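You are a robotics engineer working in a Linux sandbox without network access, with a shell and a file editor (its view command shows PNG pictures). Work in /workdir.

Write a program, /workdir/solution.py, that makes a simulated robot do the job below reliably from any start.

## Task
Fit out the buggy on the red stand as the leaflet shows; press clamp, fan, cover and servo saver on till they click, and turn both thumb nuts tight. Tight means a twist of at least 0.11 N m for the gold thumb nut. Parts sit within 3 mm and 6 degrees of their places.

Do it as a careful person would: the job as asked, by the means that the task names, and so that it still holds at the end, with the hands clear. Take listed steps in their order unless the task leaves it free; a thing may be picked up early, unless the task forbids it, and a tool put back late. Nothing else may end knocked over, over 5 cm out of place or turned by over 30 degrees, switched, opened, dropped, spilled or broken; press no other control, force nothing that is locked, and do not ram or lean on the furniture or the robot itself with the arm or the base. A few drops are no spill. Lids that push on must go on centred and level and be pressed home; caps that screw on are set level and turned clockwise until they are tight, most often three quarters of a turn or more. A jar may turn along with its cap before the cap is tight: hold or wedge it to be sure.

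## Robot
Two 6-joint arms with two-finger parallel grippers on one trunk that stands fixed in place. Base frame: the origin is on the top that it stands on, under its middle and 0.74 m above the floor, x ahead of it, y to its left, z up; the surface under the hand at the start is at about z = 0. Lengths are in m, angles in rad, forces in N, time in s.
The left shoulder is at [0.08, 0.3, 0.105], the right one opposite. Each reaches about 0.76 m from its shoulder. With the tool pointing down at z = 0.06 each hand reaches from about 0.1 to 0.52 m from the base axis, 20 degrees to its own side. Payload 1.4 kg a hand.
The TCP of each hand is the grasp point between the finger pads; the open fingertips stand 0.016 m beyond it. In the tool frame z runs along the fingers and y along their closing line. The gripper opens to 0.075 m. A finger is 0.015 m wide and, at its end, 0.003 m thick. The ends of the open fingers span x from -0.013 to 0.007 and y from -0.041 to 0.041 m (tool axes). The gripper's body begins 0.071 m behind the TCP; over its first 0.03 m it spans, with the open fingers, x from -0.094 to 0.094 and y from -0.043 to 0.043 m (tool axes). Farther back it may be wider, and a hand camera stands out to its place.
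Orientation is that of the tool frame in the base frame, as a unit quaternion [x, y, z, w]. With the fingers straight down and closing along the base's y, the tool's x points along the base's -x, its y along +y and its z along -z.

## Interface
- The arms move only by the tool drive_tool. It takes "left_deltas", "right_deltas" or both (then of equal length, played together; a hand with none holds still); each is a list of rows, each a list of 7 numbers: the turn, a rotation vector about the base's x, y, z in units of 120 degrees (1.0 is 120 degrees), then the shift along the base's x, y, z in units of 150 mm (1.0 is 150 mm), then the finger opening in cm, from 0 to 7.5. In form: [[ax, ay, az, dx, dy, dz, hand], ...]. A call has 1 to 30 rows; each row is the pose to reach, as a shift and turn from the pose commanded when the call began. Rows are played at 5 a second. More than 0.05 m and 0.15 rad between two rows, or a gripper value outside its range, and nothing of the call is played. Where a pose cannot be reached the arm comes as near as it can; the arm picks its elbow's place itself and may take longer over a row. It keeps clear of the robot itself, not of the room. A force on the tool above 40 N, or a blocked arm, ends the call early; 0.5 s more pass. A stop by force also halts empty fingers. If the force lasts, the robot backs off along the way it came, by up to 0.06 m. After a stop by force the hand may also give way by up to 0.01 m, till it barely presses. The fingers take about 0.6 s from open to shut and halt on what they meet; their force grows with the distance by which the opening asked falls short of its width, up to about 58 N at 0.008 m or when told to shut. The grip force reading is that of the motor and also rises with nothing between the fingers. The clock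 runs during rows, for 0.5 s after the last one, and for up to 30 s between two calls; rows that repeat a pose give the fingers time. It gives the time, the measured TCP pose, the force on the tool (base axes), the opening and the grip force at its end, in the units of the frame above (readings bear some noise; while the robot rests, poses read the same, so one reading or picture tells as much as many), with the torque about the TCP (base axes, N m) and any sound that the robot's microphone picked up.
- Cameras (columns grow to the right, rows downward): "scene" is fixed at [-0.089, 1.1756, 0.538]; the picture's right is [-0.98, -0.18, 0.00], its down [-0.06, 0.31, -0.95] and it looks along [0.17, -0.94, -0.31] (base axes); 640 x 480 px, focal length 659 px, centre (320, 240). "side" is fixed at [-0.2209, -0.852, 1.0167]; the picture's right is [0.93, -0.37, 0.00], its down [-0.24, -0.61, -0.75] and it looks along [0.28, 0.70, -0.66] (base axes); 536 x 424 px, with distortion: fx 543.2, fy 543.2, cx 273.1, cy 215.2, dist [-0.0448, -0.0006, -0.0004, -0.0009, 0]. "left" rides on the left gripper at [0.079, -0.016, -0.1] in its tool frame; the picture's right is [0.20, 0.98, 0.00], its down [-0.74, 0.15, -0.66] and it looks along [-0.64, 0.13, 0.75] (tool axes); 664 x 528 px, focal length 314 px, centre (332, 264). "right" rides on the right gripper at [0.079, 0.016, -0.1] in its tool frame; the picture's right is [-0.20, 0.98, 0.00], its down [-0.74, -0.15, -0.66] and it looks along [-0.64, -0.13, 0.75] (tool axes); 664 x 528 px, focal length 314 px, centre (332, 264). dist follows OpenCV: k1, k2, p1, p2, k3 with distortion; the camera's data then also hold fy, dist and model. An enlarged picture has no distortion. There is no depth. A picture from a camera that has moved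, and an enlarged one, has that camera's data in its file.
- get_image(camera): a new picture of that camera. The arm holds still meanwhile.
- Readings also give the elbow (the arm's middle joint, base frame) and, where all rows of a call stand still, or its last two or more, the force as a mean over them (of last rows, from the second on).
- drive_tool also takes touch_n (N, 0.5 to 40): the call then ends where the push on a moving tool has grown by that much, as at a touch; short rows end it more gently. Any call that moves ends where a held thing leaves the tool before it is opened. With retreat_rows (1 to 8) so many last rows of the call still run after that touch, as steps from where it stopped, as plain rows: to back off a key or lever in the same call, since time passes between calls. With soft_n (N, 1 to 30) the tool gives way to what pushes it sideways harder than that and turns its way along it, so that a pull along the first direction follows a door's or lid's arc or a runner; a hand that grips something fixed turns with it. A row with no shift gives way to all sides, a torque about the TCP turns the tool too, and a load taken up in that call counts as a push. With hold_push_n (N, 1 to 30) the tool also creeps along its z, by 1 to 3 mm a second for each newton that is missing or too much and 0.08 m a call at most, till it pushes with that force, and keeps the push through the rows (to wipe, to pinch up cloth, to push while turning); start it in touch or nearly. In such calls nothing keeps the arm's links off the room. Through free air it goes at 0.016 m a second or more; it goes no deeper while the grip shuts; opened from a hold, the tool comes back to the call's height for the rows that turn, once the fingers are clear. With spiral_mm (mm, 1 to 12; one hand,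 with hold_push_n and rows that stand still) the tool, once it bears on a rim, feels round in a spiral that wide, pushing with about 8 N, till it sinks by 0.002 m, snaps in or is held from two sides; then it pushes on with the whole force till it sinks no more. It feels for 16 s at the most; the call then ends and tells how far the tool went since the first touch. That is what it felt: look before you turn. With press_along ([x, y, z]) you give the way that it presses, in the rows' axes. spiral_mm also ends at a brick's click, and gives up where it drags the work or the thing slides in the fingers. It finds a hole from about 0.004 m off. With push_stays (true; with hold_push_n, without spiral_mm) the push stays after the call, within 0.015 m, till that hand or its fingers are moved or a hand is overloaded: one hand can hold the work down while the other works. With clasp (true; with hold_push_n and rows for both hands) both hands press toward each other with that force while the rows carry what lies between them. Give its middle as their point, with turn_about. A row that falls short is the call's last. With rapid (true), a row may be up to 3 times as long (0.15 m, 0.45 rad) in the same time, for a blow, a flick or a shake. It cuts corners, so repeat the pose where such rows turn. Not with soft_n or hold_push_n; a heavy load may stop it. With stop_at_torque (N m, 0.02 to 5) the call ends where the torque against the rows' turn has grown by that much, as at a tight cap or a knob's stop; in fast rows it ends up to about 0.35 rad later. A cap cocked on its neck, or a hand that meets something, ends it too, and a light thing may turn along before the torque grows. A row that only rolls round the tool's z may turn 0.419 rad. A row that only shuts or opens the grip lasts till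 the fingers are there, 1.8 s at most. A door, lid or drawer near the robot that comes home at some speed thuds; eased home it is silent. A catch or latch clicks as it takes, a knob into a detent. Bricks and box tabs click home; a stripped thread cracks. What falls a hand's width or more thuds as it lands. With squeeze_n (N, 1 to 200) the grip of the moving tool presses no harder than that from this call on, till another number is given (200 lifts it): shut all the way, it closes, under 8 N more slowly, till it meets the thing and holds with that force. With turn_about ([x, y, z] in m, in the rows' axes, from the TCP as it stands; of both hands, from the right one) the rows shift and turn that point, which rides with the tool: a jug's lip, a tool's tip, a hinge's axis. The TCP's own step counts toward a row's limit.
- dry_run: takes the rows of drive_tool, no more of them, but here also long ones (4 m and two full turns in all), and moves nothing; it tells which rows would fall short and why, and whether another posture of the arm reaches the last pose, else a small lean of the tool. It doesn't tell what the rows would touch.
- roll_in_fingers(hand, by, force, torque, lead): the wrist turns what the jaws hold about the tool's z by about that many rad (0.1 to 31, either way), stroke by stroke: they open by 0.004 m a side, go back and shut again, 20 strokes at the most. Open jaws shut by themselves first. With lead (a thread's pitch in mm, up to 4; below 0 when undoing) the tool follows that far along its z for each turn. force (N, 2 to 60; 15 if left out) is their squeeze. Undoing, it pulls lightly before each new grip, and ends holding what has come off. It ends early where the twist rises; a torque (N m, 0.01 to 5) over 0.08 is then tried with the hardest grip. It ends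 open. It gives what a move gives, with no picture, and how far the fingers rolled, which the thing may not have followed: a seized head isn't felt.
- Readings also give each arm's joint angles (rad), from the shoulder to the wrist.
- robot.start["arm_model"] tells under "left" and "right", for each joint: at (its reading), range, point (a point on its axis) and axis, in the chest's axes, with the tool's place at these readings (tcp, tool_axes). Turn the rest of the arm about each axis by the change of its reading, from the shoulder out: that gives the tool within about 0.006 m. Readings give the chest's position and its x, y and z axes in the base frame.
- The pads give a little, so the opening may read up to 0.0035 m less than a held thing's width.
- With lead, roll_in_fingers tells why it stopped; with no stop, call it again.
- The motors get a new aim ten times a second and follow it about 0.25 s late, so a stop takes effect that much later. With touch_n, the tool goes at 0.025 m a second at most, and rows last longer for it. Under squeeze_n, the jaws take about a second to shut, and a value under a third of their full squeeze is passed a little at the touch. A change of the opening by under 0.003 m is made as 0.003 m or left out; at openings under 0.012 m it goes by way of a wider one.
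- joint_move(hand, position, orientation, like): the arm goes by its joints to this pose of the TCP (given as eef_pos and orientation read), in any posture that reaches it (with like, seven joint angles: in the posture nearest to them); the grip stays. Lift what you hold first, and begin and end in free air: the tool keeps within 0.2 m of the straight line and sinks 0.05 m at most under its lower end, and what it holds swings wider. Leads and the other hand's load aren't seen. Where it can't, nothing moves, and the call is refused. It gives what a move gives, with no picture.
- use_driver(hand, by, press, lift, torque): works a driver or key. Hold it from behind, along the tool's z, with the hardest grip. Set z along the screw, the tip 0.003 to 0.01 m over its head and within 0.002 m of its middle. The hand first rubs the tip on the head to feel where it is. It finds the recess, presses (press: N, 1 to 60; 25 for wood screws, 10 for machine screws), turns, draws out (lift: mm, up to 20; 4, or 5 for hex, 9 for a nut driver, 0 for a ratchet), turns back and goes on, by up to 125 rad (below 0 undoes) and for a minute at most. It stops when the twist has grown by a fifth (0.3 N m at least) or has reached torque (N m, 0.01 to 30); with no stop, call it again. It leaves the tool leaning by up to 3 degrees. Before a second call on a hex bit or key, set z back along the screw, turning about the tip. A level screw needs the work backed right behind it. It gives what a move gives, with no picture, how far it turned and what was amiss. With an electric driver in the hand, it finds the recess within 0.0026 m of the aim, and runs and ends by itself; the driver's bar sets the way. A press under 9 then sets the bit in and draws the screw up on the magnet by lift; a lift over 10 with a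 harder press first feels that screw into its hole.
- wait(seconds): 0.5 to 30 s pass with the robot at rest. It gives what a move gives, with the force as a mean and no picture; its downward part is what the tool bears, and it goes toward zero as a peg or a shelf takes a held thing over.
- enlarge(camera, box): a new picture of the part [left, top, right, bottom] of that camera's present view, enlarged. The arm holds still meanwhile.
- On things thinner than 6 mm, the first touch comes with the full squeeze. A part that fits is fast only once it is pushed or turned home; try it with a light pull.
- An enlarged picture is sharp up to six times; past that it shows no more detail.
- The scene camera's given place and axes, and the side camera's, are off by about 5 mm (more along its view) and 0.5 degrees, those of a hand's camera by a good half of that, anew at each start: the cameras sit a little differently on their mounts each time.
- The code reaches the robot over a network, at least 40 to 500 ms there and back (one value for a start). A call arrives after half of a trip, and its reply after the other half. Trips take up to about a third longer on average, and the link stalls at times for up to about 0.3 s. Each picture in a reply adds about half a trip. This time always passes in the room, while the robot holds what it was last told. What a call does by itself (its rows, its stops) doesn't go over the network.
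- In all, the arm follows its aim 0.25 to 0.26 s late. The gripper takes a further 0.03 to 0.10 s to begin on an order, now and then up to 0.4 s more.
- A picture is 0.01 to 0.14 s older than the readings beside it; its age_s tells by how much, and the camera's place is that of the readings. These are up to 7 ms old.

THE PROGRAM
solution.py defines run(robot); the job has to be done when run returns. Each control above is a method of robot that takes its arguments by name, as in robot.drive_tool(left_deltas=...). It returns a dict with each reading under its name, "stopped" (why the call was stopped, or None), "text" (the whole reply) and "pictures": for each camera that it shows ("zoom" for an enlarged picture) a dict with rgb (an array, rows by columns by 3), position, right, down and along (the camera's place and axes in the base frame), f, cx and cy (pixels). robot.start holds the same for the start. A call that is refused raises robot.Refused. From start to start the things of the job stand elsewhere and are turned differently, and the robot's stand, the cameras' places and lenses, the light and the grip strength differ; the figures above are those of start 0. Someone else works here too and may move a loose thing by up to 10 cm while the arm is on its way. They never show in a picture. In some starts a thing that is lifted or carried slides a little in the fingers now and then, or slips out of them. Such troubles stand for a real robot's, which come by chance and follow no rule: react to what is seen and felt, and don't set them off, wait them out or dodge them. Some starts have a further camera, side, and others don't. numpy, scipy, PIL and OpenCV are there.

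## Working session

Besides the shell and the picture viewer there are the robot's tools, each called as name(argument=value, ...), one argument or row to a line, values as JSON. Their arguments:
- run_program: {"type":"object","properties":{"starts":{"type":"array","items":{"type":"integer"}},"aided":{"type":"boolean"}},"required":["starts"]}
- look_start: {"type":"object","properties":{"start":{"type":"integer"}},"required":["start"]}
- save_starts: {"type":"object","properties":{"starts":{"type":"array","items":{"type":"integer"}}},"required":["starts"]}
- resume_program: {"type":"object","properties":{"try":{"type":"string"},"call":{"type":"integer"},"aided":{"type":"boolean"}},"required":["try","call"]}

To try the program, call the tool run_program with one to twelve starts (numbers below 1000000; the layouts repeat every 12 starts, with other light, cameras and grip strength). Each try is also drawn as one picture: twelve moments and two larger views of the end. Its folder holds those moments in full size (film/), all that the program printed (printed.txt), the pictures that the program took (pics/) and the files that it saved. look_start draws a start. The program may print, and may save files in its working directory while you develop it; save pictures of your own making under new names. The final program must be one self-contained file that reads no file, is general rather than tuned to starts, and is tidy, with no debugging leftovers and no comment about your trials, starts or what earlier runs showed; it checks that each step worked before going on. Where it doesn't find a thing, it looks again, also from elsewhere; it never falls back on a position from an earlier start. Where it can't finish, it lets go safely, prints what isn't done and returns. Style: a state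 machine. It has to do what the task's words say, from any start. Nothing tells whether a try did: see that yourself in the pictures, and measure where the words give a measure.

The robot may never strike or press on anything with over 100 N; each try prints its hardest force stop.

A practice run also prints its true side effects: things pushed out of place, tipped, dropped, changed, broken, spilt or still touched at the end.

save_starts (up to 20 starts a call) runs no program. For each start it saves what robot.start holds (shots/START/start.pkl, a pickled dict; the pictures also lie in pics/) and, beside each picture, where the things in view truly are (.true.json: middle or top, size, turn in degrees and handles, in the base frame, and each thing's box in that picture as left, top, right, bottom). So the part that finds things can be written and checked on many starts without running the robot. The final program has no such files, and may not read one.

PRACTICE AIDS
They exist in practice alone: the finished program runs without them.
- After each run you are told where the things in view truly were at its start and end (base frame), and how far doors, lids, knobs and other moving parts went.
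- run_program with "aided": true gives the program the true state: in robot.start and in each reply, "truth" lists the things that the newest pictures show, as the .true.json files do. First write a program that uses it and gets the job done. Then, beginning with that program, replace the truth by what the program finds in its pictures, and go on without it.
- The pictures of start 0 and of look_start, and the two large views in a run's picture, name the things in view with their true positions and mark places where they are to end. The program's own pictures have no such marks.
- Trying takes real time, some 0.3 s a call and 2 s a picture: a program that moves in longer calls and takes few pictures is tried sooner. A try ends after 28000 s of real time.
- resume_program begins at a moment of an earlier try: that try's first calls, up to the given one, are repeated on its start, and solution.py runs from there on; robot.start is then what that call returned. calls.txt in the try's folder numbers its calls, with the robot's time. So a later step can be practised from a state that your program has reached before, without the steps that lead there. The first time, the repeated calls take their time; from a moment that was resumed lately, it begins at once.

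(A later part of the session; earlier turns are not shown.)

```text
  789 s: setback, as the motor is not where it was
  885 s: the motor is fitted
 1007 s: the clamp is fitted
 1070 s: the speed controller is fitted
 1119 s: the fan is fitted
 1169 s: the receiver is fitted
 1328 s: the cover is fitted
 1417 s: the servo is fitted
 1468 s: the servo saver is fitted
 1643 s: setback, as the pack does not go into its place
 1720 s: the pack is fitted
 1885 s: setback, as the left arm stopped: stopped in row 17 (left hand): the held thing left the tool; the commanded pose is now the measured one
 1944 s: the strap is fitted
 2226 s: the thumb nut is fitted
 2502 s: the thumb nut is fitted
 2508 s: 12 of 12 parts are fitted

start 90: the program ran to its end; ended at 4162 s after 1745 calls; force stops 0; side effects: none; picture: runs/047_start90/film.png
truly, at the start (base frame, m): silver buggy motor middle [0.585, -0.146, 0.018], turned -88.0 degrees; orange speed controller middle [0.414, 0.293, 0.012], turned 170.0 degrees; purple receiver middle [0.306, 0.354, 0.008], turned 123.0 degrees; red banded servo middle [0.277, 0.3, 0.021], turned 110.0 degrees; long stick pack middle [0.208, -0.085, 0.012], turned -11.0 degrees; blue battery strap middle [0.243, -0.189, 0.007], turned 21.0 degrees; red finned motor clamp middle [0.444, 0.004, 0.013], turned 58.0 degrees; black cooling fan middle [0.427, 0.097, 0.006], turned 42.0 degrees; clear receiver cover middle [0.188, 0.258, 0.01], turned -89.0 degrees; white servo saver middle [0.186, 0.16, 0.006], turned 58.0 degrees; gold thumb nut middle [0.272, 0.201, 0.006], turned 105.0 degrees; front right buggy wheel middle [0.407, 0.225, 0.062], turned to -0.0 degrees (shut 0.0, open 360.0); club address label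 middle [0.5, -0.308, 0.075], turned -90.0 degrees; boxed bearings middle [0.392, -0.348, 0.012], turned -90.0 degrees; boxed shocks middle [0.342, -0.27, 0.011], turned -90.0 degrees; boxed pinions middle [0.325, -0.348, 0.01], turned -90.0 degrees
truly, at the end (base frame, m): silver buggy motor middle [0.353, 0.027, 0.063], turned 0.0 degrees; orange speed controller middle [0.351, 0.078, 0.055], turned 90.0 degrees; purple receiver middle [0.352, 0.126, 0.051], turned -90.0 degrees; red banded servo middle [0.352, 0.171, 0.064], turned -90.0 degrees; long stick pack middle [0.285, 0.095, 0.055], turned -90.0 degrees; blue battery strap middle [0.284, 0.094, 0.074], turned 90.0 degrees; red finned motor clamp middle [0.35, 0.027, 0.077], turned -90.0 degrees; black cooling fan middle [0.351, 0.078, 0.069], turned 0.0 degrees; clear receiver cover middle [0.352, 0.126, 0.053], turned 90.0 degrees; white servo saver middle [0.342, 0.179, 0.086], turned -91.0 degrees; gold thumb nut middle [0.46, 0.011, 0.006], turned -60.0 degrees; gold thumb nut middle [0.284, 0.015, 0.076], turned 102.0 degrees; buggy chassis middle [0.32, 0.104, 0.076], turned -90.0 degrees; rear left buggy wheel middle [0.233, -0.035, 0.062], turned to -0.0 degrees (shut 0.0, open 360.0); rear right buggy wheel middle [0.407, -0.035, 0.062], turned to -0.0 degrees (shut 0.0, open 360.0); front left buggy wheel middle [0.233, 0.225, 0.062], turned to -0.0 degrees (shut 0.0, open 360.0)
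truly, parts that move: front right buggy wheel turns from 0 (shut) to 360 (open) degrees: -0 at the start, -0 to -0 on the way, 0 at the end; front left buggy wheel turns from 0 (shut) to 360 (open) degrees: -0 at the start, -0 to -0 on the way, -0 at the end; rear right buggy wheel turns from 0 (shut) to 360 (open) degrees: -0 at the start, -0 to -0 on the way, -0 at the end; rear left buggy wheel turns from 0 (shut) to 360 (open) degrees: -0 at the start, -0 to -0 on the way, -0 at the end; brown spares carton left bottom flap turns from 90 (shut) to 0 (open) degrees: 0 at the start, 0 to 0 on the way, 0 at the end; brown spares carton left wall turns from 90 (shut) to 0 (open) degrees: 2 at the start, 2 to 2 on the way, 2 at the end; brown spares carton back bottom flap turns from 90 (shut) to 0 (open) degrees: 0 at the start, 0 to 0 on the way, 0 at the end; brown spares carton front bottom flap turns from 90 (shut) to 0 (open) degrees: 0 at the start, 0 to 0 on the way, 0 at the end
  401 s: the motor is fitted
  522 s: the clamp is fitted
  566 s: the speed controller is fitted
  614 s: the fan is fitted
  662 s: the receiver is fitted
  677 s: setback, as the left arm stopped: a pose was out of reach
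  861 s: the cover is fitted
  940 s: the servo is fitted
  988 s: the servo saver is fitted
 1089 s: the pack is fitted
 1314 s: the strap is fitted
 1701 s: setback, as the thumb nut does not get tight
 1980 s: setback, as the thumb nut does not get tight
 2246 s: setback, as the thumb nut does not get tight
 2522 s: setback, as the thumb nut does not get tight
 2792 s: setback, as the thumb nut does not get tight
 3062 s: setback, as the thumb nut does not get tight
 3332 s: setback, as the thumb nut does not get tight
 3607 s: setback, as the thumb nut does not get tight
 3884 s: setback, as the thumb nut does not get tight
 4161 s: setback, as the thumb nut does not get tight

start 91: the program ran to its end; ended at 2105 s after 896 calls; force stops 0; side effects: none; picture: runs/047_start91/film.png
truly, at the start (base frame, m): silver buggy motor middle [0.359, 0.091, 0.018], turned 157.0 degrees; orange speed controller middle [0.081, 0.531, 0.012], turned 8.0 degrees; purple receiver middle [0.217, 0.322, 0.008], turned 81.0 degrees; red banded servo middle [0.454, 0.617, 0.021], turned -88.0 degrees; long stick pack middle [0.204, 0.087, 0.012], turned 1.0 degrees; blue battery strap middle [0.365, 0.015, 0.007], turned -6.0 degrees; red finned motor clamp middle [0.509, 0.189, 0.013], turned 132.0 degrees; black cooling fan middle [0.453, 0.311, 0.006], turned 99.0 degrees; clear receiver cover middle [0.554, 0.563, 0.01], turned 123.0 degrees; white servo saver middle [0.384, 0.179, 0.006], turned -169.0 degrees; gold thumb nut middle [0.287, 0.453, 0.006], turned -101.0 degrees; gold thumb nut middle [0.45, 0.227, 0.006], turned 0.0 degrees; buggy chassis middle [0.32, 0.304, 0.076], turned -90.0 degrees; brown spares carton left top flap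 middle [0.414, -0.285, 0.008], turned to 0.0 degrees (shut 90.0, open 0.0); brown spares carton front top flap middle [0.418, -0.315, 0.002], turned to 0.0 degrees (shut 90.0, open 0.0); brown spares carton left wall middle [0.332, -0.285, 0.008], turned to 2.0 degrees (shut 90.0, open 0.0)
truly, at the end (base frame, m): silver buggy motor middle [0.353, 0.227, 0.063], turned -1.0 degrees; orange speed controller middle [0.352, 0.277, 0.055], turned -90.0 degrees; purple receiver middle [0.351, 0.325, 0.051], turned -90.0 degrees; red banded servo middle [0.351, 0.371, 0.064], turned -90.0 degrees; long stick pack middle [0.283, 0.295, 0.055], turned -90.0 degrees; blue battery strap middle [0.284, 0.295, 0.074], turned 90.0 degrees; red finned motor clamp middle [0.349, 0.227, 0.077], turned -90.0 degrees; black cooling fan middle [0.352, 0.277, 0.069], turned 180.0 degrees; clear receiver cover middle [0.352, 0.326, 0.053], turned -90.0 degrees; white servo saver middle [0.341, 0.379, 0.086], turned -90.0 degrees; gold thumb nut middle [0.284, 0.375, 0.076], turned -157.0 degrees; gold thumb nut middle [0.283, 0.215, 0.076], turned -17.0 degrees; front left buggy wheel middle [0.233, 0.425, 0.062], turned to 0.0 degrees (shut 0.0, open 360.0); brown spares carton back bottom flap middle [0.246, -0.455, 0.011], turned to 0.0 degrees (shut 90.0, open 0.0); front right buggy wheel middle [0.407, 0.425, 0.062], turned to 0.0 degrees (shut 0.0, open 360.0); brown spares carton back wall middle [0.332, -0.455, 0.011], turned to 178.0 degrees (shut 90.0, open 0.0)
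truly, parts that move: brown spares carton left top flap turns from 90 (shut) to 0 (open) degrees: 0 at the start, 0 to 0 on the way, 0 at the end; brown spares carton front top flap turns from 90 (shut) to 0 (open) degrees: 0 at the start, 0 to 0 on the way, 0 at the end; brown spares carton left wall turns from 90 (shut) to 0 (open) degrees: 2 at the start, 2 to 2 on the way, 2 at the end; rear right buggy wheel turns from 0 (shut) to 360 (open) degrees: -0 at the start, -0 to -0 on the way, 0 at the end; front right buggy wheel turns from 0 (shut) to 360 (open) degrees: -0 at the start, -0 to -0 on the way, 0 at the end; rear left buggy wheel turns from 0 (shut) to 360 (open) degrees: -0 at the start, -0 to -0 on the way, 0 at the end; front left buggy wheel turns from 0 (shut) to 360 (open) degrees: -0 at the start, -0 to -0 on the way, 0 at the end; brown spares carton back bottom flap turns from 90 (shut) to 0 (open) degrees: 0 at the start, 0 to 0 on the way, 0 at the end
  550 s: the motor is fitted
  691 s: the clamp is fitted
  766 s: the speed controller is fitted
  830 s: the fan is fitted
  964 s: the receiver is fitted
 1060 s: the cover is fitted
 1127 s: the servo is fitted
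 1312 s: the servo saver is fitted
 1375 s: the pack is fitted
 1422 s: the strap is fitted
 1717 s: the thumb nut is fitted
 2098 s: the thumb nut is fitted
 2104 s: 12 of 12 parts are fitted

start 92: the program ran to its end; ended at 1812 s after 832 calls; force stops 0; side effects: none; picture: runs/047_start92/film.png
truly, at the start (base frame, m): silver buggy motor middle [0.438, -0.06, 0.018], turned 67.0 degrees; orange speed controller middle [0.424, 0.298, 0.012], turned 41.0 degrees; purple receiver middle [0.434, 0.372, 0.008], turned -144.0 degrees; red banded servo middle [0.464, 0.083, 0.021], turned 83.0 degrees; long stick pack middle [0.34, -0.095, 0.012], turned -70.0 degrees; blue battery strap middle [0.187, -0.148, 0.007], turned -19.0 degrees; red finned motor clamp middle [0.529, -0.171, 0.013], turned -120.0 degrees; black cooling fan middle [0.119, 0.233, 0.006], turned -172.0 degrees; clear receiver cover middle [0.177, -0.053, 0.01], turned 113.0 degrees; white servo saver middle [0.434, 0.227, 0.006], turned -6.0 degrees; gold thumb nut middle [0.225, 0.103, 0.006], turned -11.0 degrees; gold thumb nut middle [0.327, -0.193, 0.006], turned -87.0 degrees; front right buggy wheel middle [0.407, 0.225, 0.062], turned to -0.0 degrees (shut 0.0, open 360.0); club address label middle [0.5, -0.308, 0.075], turned -90.0 degrees; boxed bearings middle [0.392, -0.348, 0.012], turned -90.0 degrees; boxed shocks middle [0.342, -0.27, 0.011], turned -90.0 degrees
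truly, at the end (base frame, m): silver buggy motor middle [0.354, 0.028, 0.063], turned 0.0 degrees; orange speed controller middle [0.351, 0.078, 0.055], turned -90.0 degrees; purple receiver middle [0.352, 0.126, 0.051], turned -90.0 degrees; red banded servo middle [0.351, 0.171, 0.064], turned -90.0 degrees; long stick pack middle [0.284, 0.095, 0.055], turned -89.0 degrees; blue battery strap middle [0.284, 0.096, 0.074], turned -90.0 degrees; red finned motor clamp middle [0.35, 0.027, 0.077], turned -90.0 degrees; black cooling fan middle [0.351, 0.078, 0.069], turned 90.0 degrees; clear receiver cover middle [0.352, 0.126, 0.053], turned -90.0 degrees; white servo saver middle [0.341, 0.179, 0.086], turned -91.0 degrees; gold thumb nut middle [0.283, 0.175, 0.076], turned -145.0 degrees; gold thumb nut middle [0.284, 0.015, 0.076], turned -99.0 degrees; brown spares carton left bottom flap middle [0.25, -0.485, 0.008], turned to 0.0 degrees (shut 90.0, open 0.0); brown spares carton front bottom flap middle [0.246, -0.515, 0.002], turned to 0.0 degrees (shut 90.0, open 0.0); brown spares carton left wall middle [0.332, -0.485, 0.008], turned to 2.0 degrees (shut 90.0, open 0.0); brown spares carton middle [0.332, -0.515, 0.002], turned -90.0 degrees
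truly, parts that move: front right buggy wheel turns from 0 (shut) to 360 (open) degrees: -0 at the start, -0 to -0 on the way, 0 at the end; front left buggy wheel turns from 0 (shut) to 360 (open) degrees: -0 at the start, -0 to -0 on the way, 0 at the end; rear left buggy wheel turns from 0 (shut) to 360 (open) degrees: -0 at the start, -0 to -0 on the way, 0 at the end; rear right buggy wheel turns from 0 (shut) to 360 (open) degrees: -0 at the start, -0 to -0 on the way, 0 at the end; brown spares carton left bottom flap turns from 90 (shut) to 0 (open) degrees: 0 at the start, 0 to 0 on the way, 0 at the end; brown spares carton front bottom flap turns from 90 (shut) to 0 (open) degrees: 0 at the start, 0 to 0 on the way, 0 at the end; brown spares carton left wall turns from 90 (shut) to 0 (open) degrees: 2 at the start, 2 to 2 on the way, 2 at the end; brown spares carton back bottom flap turns from 90 (shut) to 0 (open) degrees: 0 at the start, 0 to 0 on the way, 0 at the end
  501 s: the motor is fitted
  594 s: the clamp is fitted
  646 s: the speed controller is fitted
  841 s: the fan is fitted
  893 s: the receiver is fitted
  949 s: the cover is fitted
 1033 s: the servo is fitted
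 1051 s: setback, as the fingers did not close on the servo saver as they should
 1110 s: the servo saver is fitted
 1204 s: the pack is fitted
 1267 s: the strap is fitted
 1539 s: the thumb nut is fitted
 1806 s: the thumb nut is fitted
 1812 s: 12 of 12 parts are fitted

start 93: the program ran to its end; ended at 1989 s after 948 calls; force stops 0; side effects: none; picture: runs/047_start93/film.png
truly, at the start (base frame, m): silver buggy motor middle [0.415, -0.186, 0.018], turned 94.0 degrees; orange speed controller middle [0.355, 0.242, 0.012], turned 103.0 degrees; purple receiver middle [0.254, 0.342, 0.008], turned -19.0 degrees; red banded servo middle [0.074, 0.143, 0.021], turned -156.0 degrees; long stick pack middle [0.132, -0.009, 0.012], turned 101.0 degrees; blue battery strap middle [0.151, -0.179, 0.007], turned -14.0 degrees; red finned motor clamp middle [0.396, -0.059, 0.013], turned 95.0 degrees; black cooling fan middle [0.432, 0.25, 0.006], turned 71.0 degrees; clear receiver cover middle [0.211, 0.205, 0.01], turned -8.0 degrees; white servo saver middle [0.139, 0.202, 0.006], turned -157.0 degrees; gold thumb nut middle [0.285, -0.163, 0.006], turned -4.0 degrees; gold thumb nut middle [0.015, 0.088, 0.006], turned -146.0 degrees; club address label middle [0.45, -0.358, 0.075], turned -90.0 degrees; label feeder middle [0.476, -0.358, 0.038], turned -90.0 degrees; front right buggy wheel middle [0.357, 0.175, 0.062], turned to -0.0 degrees (shut 0.0, open 360.0); boxed shocks middle [0.292, -0.32, 0.011], turned -90.0 degrees
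truly, at the end (base frame, m): silver buggy motor middle [0.304, -0.023, 0.063], turned 0.0 degrees; orange speed controller middle [0.302, 0.028, 0.055], turned -90.0 degrees; purple receiver middle [0.302, 0.076, 0.051], turned -90.0 degrees; red banded servo middle [0.302, 0.121, 0.064], turned -90.0 degrees; long stick pack middle [0.235, 0.045, 0.055], turned -90.0 degrees; blue battery strap middle [0.234, 0.045, 0.074], turned -90.0 degrees; red finned motor clamp middle [0.3, -0.023, 0.077], turned -90.0 degrees; black cooling fan middle [0.302, 0.028, 0.069], turned 0.0 degrees; clear receiver cover middle [0.302, 0.076, 0.053], turned -90.0 degrees; white servo saver middle [0.292, 0.129, 0.086], turned -91.0 degrees; gold thumb nut middle [0.234, -0.035, 0.076], turned 86.0 degrees; gold thumb nut middle [0.234, 0.125, 0.076], turned 15.0 degrees; brown spares carton left bottom flap middle [0.2, -0.535, 0.008], turned to 0.0 degrees (shut 90.0, open 0.0); brown spares carton left wall middle [0.282, -0.535, 0.008], turned to 2.0 degrees (shut 90.0, open 0.0); brown spares carton front bottom flap middle [0.196, -0.565, 0.002], turned to 0.0 degrees (shut 90.0, open 0.0); boxed servo middle [0.192, -0.398, 0.013], turned -90.0 degrees
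truly, parts that move: front right buggy wheel turns from 0 (shut) to 360 (open) degrees: -0 at the start, -0 to -0 on the way, -0 at the end; front left buggy wheel turns from 0 (shut) to 360 (open) degrees: -0 at the start, -0 to -0 on the way, -0 at the end; rear right buggy wheel turns from 0 (shut) to 360 (open) degrees: -0 at the start, -0 to 1.1 on the way, 1.1 at the end; rear left buggy wheel turns from 0 (shut) to 360 (open) degrees: -0 at the start, -0 to -0 on the way, -0 at the end; brown spares carton left bottom flap turns from 90 (shut) to 0 (open) degrees: 0 at the start, 0 to 0 on the way, 0 at the end; brown spares carton left wall turns from 90 (shut) to 0 (open) degrees: 2 at the start, 2 to 2 on the way, 2 at the end; brown spares carton front bottom flap turns from 90 (shut) to 0 (open) degrees: 0 at the start, 0 to 0 on the way, 0 at the end
  336 s: the motor is fitted
  471 s: the clamp is fitted
  546 s: the speed controller is fitted
  601 s: the fan is fitted
  650 s: the receiver is fitted
  781 s: the cover is fitted
  830 s: the servo is fitted
 1103 s: the servo saver is fitted
 1228 s: the pack is fitted
 1274 s: the strap is fitted
 1552 s: the thumb nut is fitted
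 1580 s: setback, as the thumb nut does not sit well in the fingers
 1983 s: the thumb nut is fitted
 1989 s: 12 of 12 parts are fitted

start 94: the program ran to its end; ended at 2194 s after 1336 calls; force stops 0; side effects: buggy horn is still touched; picture: runs/047_start94/film.png
truly, at the start (base frame, m): silver buggy motor middle [0.412, -0.019, 0.018], turned 138.0 degrees; orange speed controller middle [0.307, 0.222, 0.012], turned 135.0 degrees; purple receiver middle [0.121, 0.122, 0.008], turned 110.0 degrees; red banded servo middle [0.146, 0.234, 0.021], turned -151.0 degrees; long stick pack middle [0.186, -0.159, 0.012], turned -15.0 degrees; blue battery strap middle [0.191, -0.226, 0.007], turned 1.0 degrees; red finned motor clamp middle [0.39, -0.151, 0.013], turned 117.0 degrees; black cooling fan middle [0.352, 0.289, 0.006], turned 177.0 degrees; clear receiver cover middle [0.116, -0.006, 0.01], turned -91.0 degrees; white servo saver middle [0.178, 0.024, 0.006], turned -27.0 degrees; gold thumb nut middle [0.298, 0.284, 0.006], turned 53.0 degrees; gold thumb nut middle [0.364, -0.3, 0.006], turned 135.0 degrees; club address label middle [0.45, -0.358, 0.075], turned -90.0 degrees; label feeder middle [0.476, -0.358, 0.038], turned -90.0 degrees; front right buggy wheel middle [0.357, 0.175, 0.062], turned to -0.0 degrees (shut 0.0, open 360.0); boxed shocks middle [0.292, -0.32, 0.011], turned -90.0 degrees
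truly, at the end (base frame, m): silver buggy motor middle [0.304, -0.022, 0.063], turned 0.0 degrees; orange speed controller middle [0.302, 0.028, 0.055], turned 90.0 degrees; purple receiver middle [0.302, 0.076, 0.051], turned -90.0 degrees; red banded servo middle [0.302, 0.121, 0.064], turned 90.0 degrees; long stick pack middle [0.186, -0.159, 0.012], turned -15.0 degrees; blue battery strap middle [0.071, 0.111, 0.007], turned 170.0 degrees; red finned motor clamp middle [0.3, -0.023, 0.077], turned 90.0 degrees; black cooling fan middle [0.302, 0.028, 0.069], turned 90.0 degrees; clear receiver cover middle [0.302, 0.076, 0.053], turned -90.0 degrees; white servo saver middle [0.296, 0.129, 0.099], turned -111.0 degrees; gold thumb nut middle [0.298, 0.284, 0.006], turned 53.0 degrees; gold thumb nut middle [0.364, -0.3, 0.006], turned 135.0 degrees; front right buggy wheel middle [0.357, 0.175, 0.062], turned to 0.0 degrees (shut 0.0, open 360.0); buggy chassis middle [0.27, 0.054, 0.076], turned -90.0 degrees; front left buggy wheel middle [0.183, 0.175, 0.062], turned to 0.8 degrees (shut 0.0, open 360.0); rear right buggy wheel middle [0.357, -0.085, 0.062], turned to 0.0 degrees (shut 0.0, open 360.0)
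truly, parts that move: front right buggy wheel turns from 0 (shut) to 360 (open) degrees: -0 at the start, -0 to -0 on the way, 0 at the end; front left buggy wheel turns from 0 (shut) to 360 (open) degrees: -0 at the start, -0 to 0.8 on the way, 0.8 at the end; rear right buggy wheel turns from 0 (shut) to 360 (open) degrees: -0 at the start, -0 to -0 on the way, 0 at the end; rear left buggy wheel turns from 0 (shut) to 360 (open) degrees: -0 at the start, -0 to -0 on the way, 0 at the end; brown spares carton left bottom flap turns from 90 (shut) to 0 (open) degrees: 0 at the start, 0 to 0 on the way, 0 at the end; brown spares carton left wall turns from 90 (shut) to 0 (open) degrees: 2 at the start, 2 to 2 on the way, 2 at the end; brown spares carton front bottom flap turns from 90 (shut) to 0 (open) degrees: 0 at the start, 0 to 0 on the way, 0 at the end
  315 s: the motor is fitted
  436 s: the clamp is fitted
  524 s: the speed controller is fitted
  568 s: the fan is fitted
  612 s: the receiver is fitted
  664 s: the cover is fitted
  878 s: the servo is fitted
 1010 s: setback, as the servo saver does not go into its place
 1120 s: setback, as the servo saver does not go into its place
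 1222 s: setback, as the servo saver does not go into its place
 1352 s: setback, as the servo saver does not go into its place
 1483 s: setback, as the servo saver does not go into its place
 1592 s: setback, as the servo saver does not go into its place
 1713 s: setback, as the servo saver does not go into its place
 1822 s: setback, as the servo saver does not go into its place
 1944 s: setback, as the servo saver does not go into its place
 2080 s: setback, as the servo saver does not go into its place
 2192 s: setback, as the servo saver does not go into its place

start 95: the program ran to its end; ended at 1820 s after 828 calls; force stops 0; side effects: none; picture: runs/047_start95/film.png
truly, at the start (base frame, m): silver buggy motor middle [0.269, -0.157, 0.018], turned -8.0 degrees; orange speed controller middle [0.31, -0.077, 0.012], turned 32.0 degrees; purple receiver middle [0.428, 0.025, 0.008], turned 163.0 degrees; red banded servo middle [0.185, 0.246, 0.021], turned -100.0 degrees; long stick pack middle [0.117, -0.137, 0.012], turned -33.0 degrees; blue battery strap middle [0.368, -0.269, 0.007], turned 89.0 degrees; red finned motor clamp middle [0.448, -0.23, 0.013], turned 95.0 degrees; black cooling fan middle [0.272, 0.206, 0.006], turned -175.0 degrees; clear receiver cover middle [0.162, 0.324, 0.01], turned -164.0 degrees; white servo saver middle [0.37, -0.011, 0.006], turned 55.0 degrees; gold thumb nut middle [0.378, 0.317, 0.006], turned -20.0 degrees; gold thumb nut middle [0.384, -0.087, 0.006], turned 109.0 degrees; club address label middle [0.45, -0.358, 0.075], turned -90.0 degrees; label feeder middle [0.476, -0.358, 0.038], turned -90.0 degrees; front right buggy wheel middle [0.357, 0.175, 0.062], turned to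 -0.0 degrees (shut 0.0, open 360.0); boxed shocks middle [0.292, -0.32, 0.011], turned -90.0 degrees
truly, at the end (base frame, m): silver buggy motor middle [0.303, -0.023, 0.063], turned 0.0 degrees; orange speed controller middle [0.301, 0.028, 0.055], turned -90.0 degrees; purple receiver middle [0.302, 0.075, 0.051], turned -90.0 degrees; red banded servo middle [0.302, 0.12, 0.064], turned -90.0 degrees; long stick pack middle [0.235, 0.045, 0.055], turned -90.0 degrees; blue battery strap middle [0.234, 0.045, 0.074], turned 89.0 degrees; red finned motor clamp middle [0.299, -0.023, 0.077], turned 90.0 degrees; black cooling fan middle [0.301, 0.028, 0.069], turned -90.0 degrees; clear receiver cover middle [0.302, 0.076, 0.053], turned 90.0 degrees; white servo saver middle [0.292, 0.129, 0.086], turned -90.0 degrees; gold thumb nut middle [0.233, -0.035, 0.076], turned 59.0 degrees; gold thumb nut middle [0.234, 0.125, 0.076], turned -99.0 degrees; brown spares carton left bottom flap middle [0.2, -0.535, 0.008], turned to 0.0 degrees (shut 90.0, open 0.0); brown spares carton left wall middle [0.282, -0.535, 0.008], turned to 2.0 degrees (shut 90.0, open 0.0); brown spares carton front bottom flap middle [0.196, -0.565, 0.002], turned to 0.0 degrees (shut 90.0, open 0.0); boxed servo middle [0.192, -0.398, 0.013], turned -90.0 degrees
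truly, parts that move: front right buggy wheel turns from 0 (shut) to 360 (open) degrees: -0 at the start, -0 to -0 on the way, 0 at the end; front left buggy wheel turns from 0 (shut) to 360 (open) degrees: -0 at the start, -0 to -0 on the way, 0 at the end; rear right buggy wheel turns from 0 (shut) to 360 (open) degrees: -0 at the start, -0 to -0 on the way, 0 at the end; rear left buggy wheel turns from 0 (shut) to 360 (open) degrees: -0 at the start, -0 to -0 on the way, 0 at the end; brown spares carton left bottom flap turns from 90 (shut) to 0 (open) degrees: 0 at the start, 0 to 0 on the way, 0 at the end; brown spares carton left wall turns from 90 (shut) to 0 (open) degrees: 2 at the start, 2 to 2 on the way, 2 at the end; brown spares carton front bottom flap turns from 90 (shut) to 0 (open) degrees: 0 at the start, 0 to 0 on the way, 0 at the end
  356 s: the motor is fitted
  487 s: the clamp is fitted
  581 s: setback, as the right arm stopped: stopped in row 16 (right hand): the held thing left the tool; the commanded pose is now the measured one
  752 s: the speed controller is fitted
  851 s: the fan is fitted
  908 s: the receiver is fitted
  992 s: the cover is fitted
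 1094 s: the servo is fitted
 1148 s: the servo saver is fitted
 1211 s: the pack is fitted
 1260 s: the strap is fitted
 1543 s: the thumb nut is fitted
 1814 s: the thumb nut is fitted
 1820 s: 12 of 12 parts are fitted

start 96: the program ran to its end; ended at 2041 s after 1008 calls; force stops 0; side effects: none; picture: runs/047_start96/film.png
truly, at the start (base frame, m): silver buggy motor middle [0.443, -0.128, 0.018], turned 143.0 degrees; orange speed controller middle [0.433, 0.221, 0.012], turned -56.0 degrees; purple receiver middle [0.275, 0.191, 0.008], turned -146.0 degrees; red banded servo middle [0.018, 0.131, 0.021], turned -117.0 degrees; long stick pack middle [0.136, -0.084, 0.012], turned 150.0 degrees; blue battery strap middle [0.185, -0.185, 0.007], turned -3.0 degrees; red finned motor clamp middle [0.384, -0.251, 0.013], turned -30.0 degrees; black cooling fan middle [0.326, 0.214, 0.006], turned 95.0 degrees; clear receiver cover middle [0.184, 0.25, 0.01], turned 82.0 degrees; white servo saver middle [0.357, 0.263, 0.006], turned -55.0 degrees; gold thumb nut middle [0.3, 0.297, 0.006], turned 148.0 degrees; club address label middle [0.45, -0.358, 0.075], turned -90.0 degrees; label feeder middle [0.476, -0.358, 0.038], turned -90.0 degrees; front right buggy wheel middle [0.357, 0.175, 0.062], turned to -0.0 degrees (shut 0.0, open 360.0); boxed shocks middle [0.292, -0.32, 0.011], turned -90.0 degrees; boxed bearings middle [0.342, -0.398, 0.012], turned -90.0 degrees
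truly, at the end (base frame, m): silver buggy motor middle [0.304, -0.023, 0.063], turned -1.0 degrees; orange speed controller middle [0.303, 0.028, 0.055], turned -90.0 degrees; purple receiver middle [0.303, 0.076, 0.051], turned -90.0 degrees; red banded servo middle [0.302, 0.121, 0.064], turned -90.0 degrees; long stick pack middle [0.233, 0.045, 0.055], turned -90.0 degrees; blue battery strap middle [0.234, 0.045, 0.074], turned -90.0 degrees; red finned motor clamp middle [0.3, -0.023, 0.077], turned -90.0 degrees; black cooling fan middle [0.303, 0.028, 0.069], turned 0.0 degrees; clear receiver cover middle [0.302, 0.076, 0.053], turned -90.0 degrees; white servo saver middle [0.292, 0.129, 0.086], turned -89.0 degrees; gold thumb nut middle [0.234, -0.035, 0.076], turned 13.0 degrees; gold thumb nut middle [0.234, 0.125, 0.076], turned -46.0 degrees; brown spares carton left bottom flap middle [0.2, -0.535, 0.008], turned to 0.0 degrees (shut 90.0, open 0.0); brown spares carton left wall middle [0.282, -0.535, 0.008], turned to 2.0 degrees (shut 90.0, open 0.0); brown spares carton front bottom flap middle [0.196, -0.565, 0.002], turned to 0.0 degrees (shut 90.0, open 0.0); boxed servo middle [0.192, -0.398, 0.013], turned -90.0 degrees
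truly, parts that move: front right buggy wheel turns from 0 (shut) to 360 (open) degrees: -0 at the start, -0 to -0 on the way, 0 at the end; front left buggy wheel turns from 0 (shut) to 360 (open) degrees: -0 at the start, -0 to -0 on the way, 0 at the end; brown spares carton left bottom flap turns from 90 (shut) to 0 (open) degrees: 0 at the start, 0 to 0 on the way, 0 at the end; rear right buggy wheel turns from 0 (shut) to 360 (open) degrees: -0 at the start, -0 to -0 on the way, 0 at the end; rear left buggy wheel turns from 0 (shut) to 360 (open) degrees: -0 at the start, -2.1 to -0 on the way, -2.1 at the end; brown spares carton left wall turns from 90 (shut) to 0 (open) degrees: 2 at the start, 2 to 2 on the way, 2 at the end; brown spares carton front bottom flap turns from 90 (shut) to 0 (open) degrees: 0 at the start, 0 to 0 on the way, 0 at the end
  311 s: setback, as the motor is not where it was
  498 s: setback, as the motor does not go into its place
  559 s: the motor is fitted
  646 s: the clamp is fitted
  697 s: the speed controller is fitted
  754 s: the fan is fitted
 1071 s: the receiver is fitted
 1122 s: the cover is fitted
 1170 s: the servo is fitted
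 1270 s: the servo saver is fitted
 1373 s: the pack is fitted
 1494 s: the strap is fitted
 1757 s: the thumb nut is fitted
 2036 s: the thumb nut is fitted
 2041 s: 12 of 12 parts are fitted

start 97: the simulator could not run this start; take another

start 98: the program ran to its end; ended at 2244 s after 1078 calls; force stops 0; side effects: none; picture: runs/047_start98/film.png
truly, at the start (base frame, m): silver buggy motor middle [0.51, -0.198, 0.018], turned 6.0 degrees; orange speed controller middle [0.37, 0.212, 0.012], turned -88.0 degrees; purple receiver middle [0.411, 0.029, 0.008], turned -6.0 degrees; red banded servo middle [0.305, 0.271, 0.021], turned 104.0 degrees; long stick pack middle [0.249, -0.122, 0.012], turned 34.0 degrees; blue battery strap middle [0.235, -0.237, 0.007], turned -17.0 degrees; red finned motor clamp middle [0.372, -0.17, 0.013], turned 90.0 degrees; black cooling fan middle [0.296, 0.189, 0.006], turned 7.0 degrees; clear receiver cover middle [0.362, 0.132, 0.01], turned -166.0 degrees; white servo saver middle [0.12, -0.069, 0.006], turned -152.0 degrees; gold thumb nut middle [0.061, -0.07, 0.006], turned -77.0 degrees; gold thumb nut middle [0.044, 0.109, 0.006], turned 3.0 degrees; club address label middle [0.45, -0.358, 0.075], turned -90.0 degrees; label feeder middle [0.476, -0.358, 0.038], turned -90.0 degrees; front right buggy wheel middle [0.357, 0.175, 0.062], turned to -0.0 degrees (shut 0.0, open 360.0); boxed shocks middle [0.292, -0.32, 0.011], turned -90.0 degrees
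truly, at the end (base frame, m): silver buggy motor middle [0.303, -0.023, 0.063], turned -1.0 degrees; orange speed controller middle [0.302, 0.027, 0.055], turned 90.0 degrees; purple receiver middle [0.303, 0.076, 0.051], turned -91.0 degrees; red banded servo middle [0.303, 0.12, 0.064], turned -90.0 degrees; long stick pack middle [0.235, 0.046, 0.055], turned -90.0 degrees; blue battery strap middle [0.234, 0.044, 0.074], turned 90.0 degrees; red finned motor clamp middle [0.3, -0.023, 0.077], turned 89.0 degrees; black cooling fan middle [0.302, 0.027, 0.069], turned 90.0 degrees; clear receiver cover middle [0.302, 0.076, 0.053], turned -91.0 degrees; white servo saver middle [0.293, 0.129, 0.086], turned -91.0 degrees; gold thumb nut middle [0.235, 0.125, 0.076], turned -23.0 degrees; gold thumb nut middle [0.234, -0.035, 0.076], turned 26.0 degrees; brown spares carton left bottom flap middle [0.2, -0.535, 0.008], turned to 0.0 degrees (shut 90.0, open 0.0); brown spares carton left wall middle [0.282, -0.535, 0.008], turned to 2.0 degrees (shut 90.0, open 0.0); boxed servo middle [0.192, -0.398, 0.013], turned -90.0 degrees; brown spares carton front bottom flap middle [0.196, -0.565, 0.002], turned to 0.0 degrees (shut 90.0, open 0.0)
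truly, parts that move: front right buggy wheel turns from 0 (shut) to 360 (open) degrees: -0 at the start, -0 to -0 on the way, -0 at the end; front left buggy wheel turns from 0 (shut) to 360 (open) degrees: -0 at the start, -0 to -0 on the way, -0 at the end; rear right buggy wheel turns from 0 (shut) to 360 (open) degrees: -0 at the start, -0 to -0 on the way, 0 at the end; rear left buggy wheel turns from 0 (shut) to 360 (open) degrees: -0 at the start, -0 to -0 on the way, -0 at the end; brown spares carton left bottom flap turns from 90 (shut) to 0 (open) degrees: 0 at the start, 0 to 0 on the way, 0 at the end; brown spares carton left wall turns from 90 (shut) to 0 (open) degrees: 2 at the start, 2 to 2 on the way, 2 at the end; brown spares carton front bottom flap turns from 90 (shut) to 0 (open) degrees: 0 at the start, 0 to 0 on the way, 0 at the end
  362 s: the motor is fitted
  496 s: the clamp is fitted
  510 s: setback, as the speed controller is not where it was
  571 s: the speed controller is fitted
  877 s: the fan is fitted
  921 s: the receiver is fitted
 1064 s: the cover is fitted
 1106 s: the servo is fitted
 1156 s: the servo saver is fitted
 1546 s: the pack is fitted
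 1590 s: the strap is fitted
 1870 s: the thumb nut is fitted
 2238 s: the thumb nut is fitted
 2244 s: 12 of 12 parts are fitted
```

```bash
cd /workdir; grep -n "servo" runs/047_start94/out.txt | grep -v saver | cut -c1-190 | head -50; echo; grep -n "stroke" runs/047_start90/out.txt | cut -c1-150 | sed -n 1,50p
```

```text
151:104 340s guess servo 0.51 [-122.8 188.9]
153:107 354s part servo 0.9 557 [-4.5 -2 -0.6] [0.07 -0.06 23.9]
154:107 354s    cand servo 0.34 0.9 557 TRUE [-0.12 0.62] 0
155:107 355s part servo 0.18 419 [-1.51 0.99 -0.02] [0 -0.03 7.8]
156:107 355s    cand servo 0.33 0.18 419 TURNED [9.9 3.3] 44
157:107 355s part servo 0.88 592 [-0.37 -5.4 -0.51] [0.11 -0.02 -16.1]
158:107 355s    cand servo 0.3 0.88 592 TRUE [-0.09 0.64] 0
159:107 356s part servo 0.68 573 [-5.0 -0.63 0.02] [-0.16 -0.16 -20.0]
160:107 357s    cand servo 0.29 0.68 573 TURNED [-0.04 0.98] 180
161:107 358s part servo 0.17 514 [-0.48 -0.92 -0.04] [-0.03 -0.02 13.9]
162:107 358s    cand servo 0.29 0.17 514 TURNED [6.3 10.0] 106
163:107 358s part servo 0.9 575 [-1.28 0.7 -0.63] [0.07 -0.05 0.27]
164:107 359s    cand servo 0.35 0.9 575 TRUE [-0.13 0.61] 0
165:107 359s identified 0.53 servo
337:360 761s rake servo [-124.1 189.6 20.5] 22.1
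348:379 789s rake servo [-124.1 189.6 20.5] 19.2
367:416 854s part servo 0.38 58 [1.6 0.82 0.04] [-0 -0 -3.8]
368:416 854s    cand servo 0.47 0.38 58 FALSE
369:416 855s part servo 0.72 31 [-3.5 -2.24 -0.09] [-0.01 0 -2.9]
370:416 855s    cand servo 0.44 0.72 31 FALSE
371:416 856s part servo 0.47 282 [0.53 3.4 0.11] [-0.01 -0.15 -11.0]
372:416 856s    cand servo 0.43 0.47 282 TURNED [-4.7 -2.13] 165
373:416 857s part servo 0.24 200 [-1.88 -4.6 0.06] [0.02 -0.01 12.3]
374:416 857s    cand servo 0.41 0.24 200 FALSE
375:416 858s part servo 0.38 334 [1.63 2.33 0.09] [-0.02 -0.15 -1.17]
376:416 858s    cand servo 0.41 0.38 334 TURNED [-3.7 1.78] 179
377:416 859s part servo 0.56 240 [0.1 0.6 -0.05] [0.06 -0.05 -11.2]
378:416 859s    cand servo 0.4 0.56 240 TURNED [8.1 -10.9] 90
379:416 860s part servo 0.56 32 [0.52 -0.57 0.02] [-0 0.01 9.0]
380:416 860s    cand servo 0.4 0.56 32 FALSE
381:416 861s part servo 0.66 436 [3.3 1.85 -0.62] [-0.01 -0.03 3.4]
382:416 861s    cand servo 0.4 0.66 436 TURNED [0.82 -0.86] 180
383:416 861s part servo 0.32 194 [-1.96 -4.6 0.06] [0.02 -0.01 12.6]
384:416 862s    cand servo 0.37 0.32 194 FALSE
385:416 862s part servo 0.16 457 [5.3 -1.12 0.28] [0.01 0 -10.7]
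386:416 862s    cand servo 0.36 0.16 457 TURNED [10.5 -2.76] 102
387:416 863s part servo 0.53 262 [3.7 -1.16 0.43] [0.01 0.09 -5.4]
388:416 863s    cand servo 0.35 0.53 262 TURNED [5.7 -10.1] 112
389:416 864s part servo 0.11 397 [-0.4 6.3 0.05] [-0.02 0.01 -5.8]
390:416 864s    cand servo 0.35 0.11 397 TURNED [10.3 5.7] 103
391:416 864s part servo 0.2 397 [-3.0 0.04 -0.19] [-0.02 -0.02 -9.2]
392:416 864s    cand servo 0.2 0.2 397 TURNED [8.8 -2.05] 35
393:416 864s identified 0.42 servo
395:417 879s MOVE servo left 2.88 18.0 > 0.95 18.0 [150.0 65.0 0] 0 tip [11.0 0 12.0] w 20.0
396:419 885s part servo 0.45 262 [-2.02 -5.7 0.24] [-0.02 0 0.03]
397:420 888s part servo 0.49 252 [0.02 0.08 0.31] [-0.02 -0.01 -0.4]
398:420 889s    truth servo at [-40.0 166.0 21.0] yaw -105.0 tilt 0 | error [-1.18 -6.5 0.55] 179.1
401:430 902s load servo 0.57 348 [-1.24 0.03 1.85] [0.2 10.6 -0.39]
405:438 910s MOVE servo left 0 0 > 0 0 seat 0 tip [0 0 18.0] w 20.0
406:440 913s part servo 0.45 355 [0.25 0.31 -0.18] [0.04 -0.04 0.23]

746:817 1441s stroke 0 0 29 [0 -0.06 0.06] truth [-36. -79.  76.] yaw 8.0 tilt 180
747:824 1453s stroke 1 0 29 [0.02 -0.06 0.01] truth [-37. -79.  76.] yaw 150.0 tilt 180
748:830 1463s stroke 2 0 29 [0.02 -0.02 0.02] truth [-37. -80.  76.] yaw -64.0 tilt 179
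749:836 1472s stroke 3 0 29 [0 -0.02 0.03] truth [-36. -80.  76.] yaw 80.0 tilt 179
750:843 1481s stroke 4 0 29 [0.02 -0.04 0.05] truth [-36. -80.  76.] yaw -137.0 tilt 179
751:850 1491s stroke 5 0 29 [0.06 -0.06 0.03] truth [-36. -80.  76.] yaw 5.0 tilt 179
752:856 1500s stroke 6 0 29 [0.03 -0.01 0.05] truth [-36. -80.  77.] yaw 148.0 tilt 179
753:861 1509s stroke 7 0 29 [0.01 -0.02 0.04] truth [-36. -80.  76.] yaw -69.0 tilt 179
754:868 1518s stroke 8 0 29 [0.02 -0.01 0.03] truth [-36. -80.  76.] yaw 73.0 tilt 179
755:874 1525s stroke 9 0 29 [-0.04 -0.04 0.01] truth [-36. -80.  77.] yaw -144.0 tilt 179
756:879 1534s stroke 10 0 29 [0.04 -0.01 0.02] truth [-36. -80.  77.] yaw -1.0 tilt 179
757:883 1543s stroke 11 0 29 [0.02 -0.04 0.03] truth [-36. -80.  77.] yaw 142.0 tilt 179
758:889 1554s stroke 12 0 29 [0.01 -0.02 0.01] truth [-36. -80.  76.] yaw -76.0 tilt 179
759:893 1563s stroke 13 0 29 [-0.01 -0.02 0.04] truth [-36. -80.  76.] yaw 67.0 tilt 179
760:899 1573s stroke 14 0 29 [0.03 0 0.02] truth [-36. -80.  76.] yaw -150.0 tilt 179
764:913 1590s stroke 0 0 29 [0.01 -0.06 0.05] truth [-36. -79.  76.] yaw -7.0 tilt 180
765:918 1602s stroke 1 0 29 [0.01 -0.02 0.03] truth [-36. -79.  76.] yaw 142.0 tilt 180
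766:922 1611s stroke 2 0 29 [-0.01 -0.05 0.05] truth [-36. -79.  76.] yaw -74.0 tilt 180
767:928 1620s stroke 3 0 29 [0.02 -0.02 0.02] truth [-36. -80.  76.] yaw 69.0 tilt 180
768:935 1630s stroke 4 0 29 [-0.01 -0.05 0.03] truth [-36. -80.  76.] yaw -147.0 tilt 179
769:942 1638s stroke 5 0 29 [0.04 -0.04 0.03] truth [-36. -79.  78.] yaw -1.0 tilt 180
770:948 1647s stroke 6 0 29 [-0.03 0.03 0.04] truth [-37. -80.  77.] yaw 140.0 tilt 179
771:954 1656s stroke 7 0 29 [0.05 -0.01 0.05] truth [-37. -80.  78.] yaw -73.0 tilt 179
772:961 1664s stroke 8 0 29 [-0.01 -0.03 0.02] truth [-36. -79.  76.] yaw 68.0 tilt 179
773:967 1672s stroke 9 0 29 [0.02 -0.04 0.01] truth [-36. -79.  76.] yaw -148.0 tilt 179
774:972 1683s stroke 10 0 29 [-0.02 -0.02 0.03] truth [-36. -80.  76.] yaw -6.0 tilt 179
775:978 1692s stroke 11 0 29 [0.03 -0.05 0.06] truth [-36. -80.  76.] yaw 137.0 tilt 180
776:983 1701s stroke 12 0 29 [-0.01 -0.05 0.06] truth [-37. -79.  76.] yaw -80.0 tilt 180
777:991 1710s stroke 13 0 29 [0.06 -0.05 0.12] truth [-37. -79.  77.] yaw 66.0 tilt 179
778:997 1717s stroke 14 0 29 [0.02 -0.02 0.05] truth [-36. -79.  78.] yaw -150.0 tilt 179
782:1009 1731s stroke 0 0 29 [0.03 0.01 0.06] truth [-36. -79.  76.] yaw -8.0 tilt 180
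783:1014 1740s stroke 1 0 29 [-0.02 -0.05 0.03] truth [-36. -79.  76.] yaw 141.0 tilt 180
784:1019 1750s stroke 2 0 29 [-0.01 -0.06 0.04] truth [-37. -79.  76.] yaw -73.0 tilt 179
785:1023 1757s stroke 3 0 29 [0.03 -0.03 0.05] truth [-37. -79.  76.] yaw 70.0 tilt 180
786:1028 1765s stroke 4 0 29 [0.01 -0.04 0.05] truth [-37. -79.  76.] yaw -148.0 tilt 180
787:1034 1774s stroke 5 0 29 [0.03 0 0.03] truth [-37. -79.  76.] yaw -5.0 tilt 180
788:1039 1781s stroke 6 0 29 [0 -0.06 0.06] truth [-37. -79.  76.] yaw 138.0 tilt 180
789:1045 1789s stroke 7 0 29 [-0.02 -0.03 0.04] truth [-37. -79.  76.] yaw -82.0 tilt 180
790:1052 1797s stroke 8 0 29 [0.04 -0.05 0.02] truth [-37. -80.  77.] yaw 60.0 tilt 180
791:1059 1805s stroke 9 0 29 [0 -0.04 0.04] truth [-37. -80.  76.] yaw -157.0 tilt 179
792:1064 1813s stroke 10 0 29 [-0.01 -0.02 0.01] truth [-37. -79.  76.] yaw -14.0 tilt 180
793:1069 1821s stroke 11 0 29 [0 -0.08 0.02] truth [-36. -79.  76.] yaw 129.0 tilt 179
794:1075 1828s stroke 12 0 29 [0 -0.03 0.02] truth [-37. -80.  76.] yaw -88.0 tilt 179
795:1080 1836s stroke 13 0 29 [0.07 0 0.02] truth [-37. -80.  76.] yaw 54.0 tilt 180
796:1085 1844s stroke 14 0 29 [0.03 -0.03 0.04] truth [-37. -80.  76.] yaw -163.0 tilt 180
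800:1098 1856s stroke 0 0 29 [0.01 -0.01 0.03] truth [-37. -80.  76.] yaw -8.0 tilt 179
801:1105 1867s stroke 1 0 29 [0.03 -0.06 0.02] truth [-37. -79.  76.] yaw 140.0 tilt 180
802:1112 1876s stroke 2 0 29 [0.04 -0.03 0.03] truth [-36. -80.  77.] yaw -71.0 tilt 179
803:1118 1886s stroke 3 0 29 [0 -0.02 0.06] truth [-36. -80.  76.] yaw 72.0 tilt 179
804:1124 1898s stroke 4 0 29 [0.03 -0.04 0.05] truth [-36. -80.  76.] yaw -145.0 tilt 179
```

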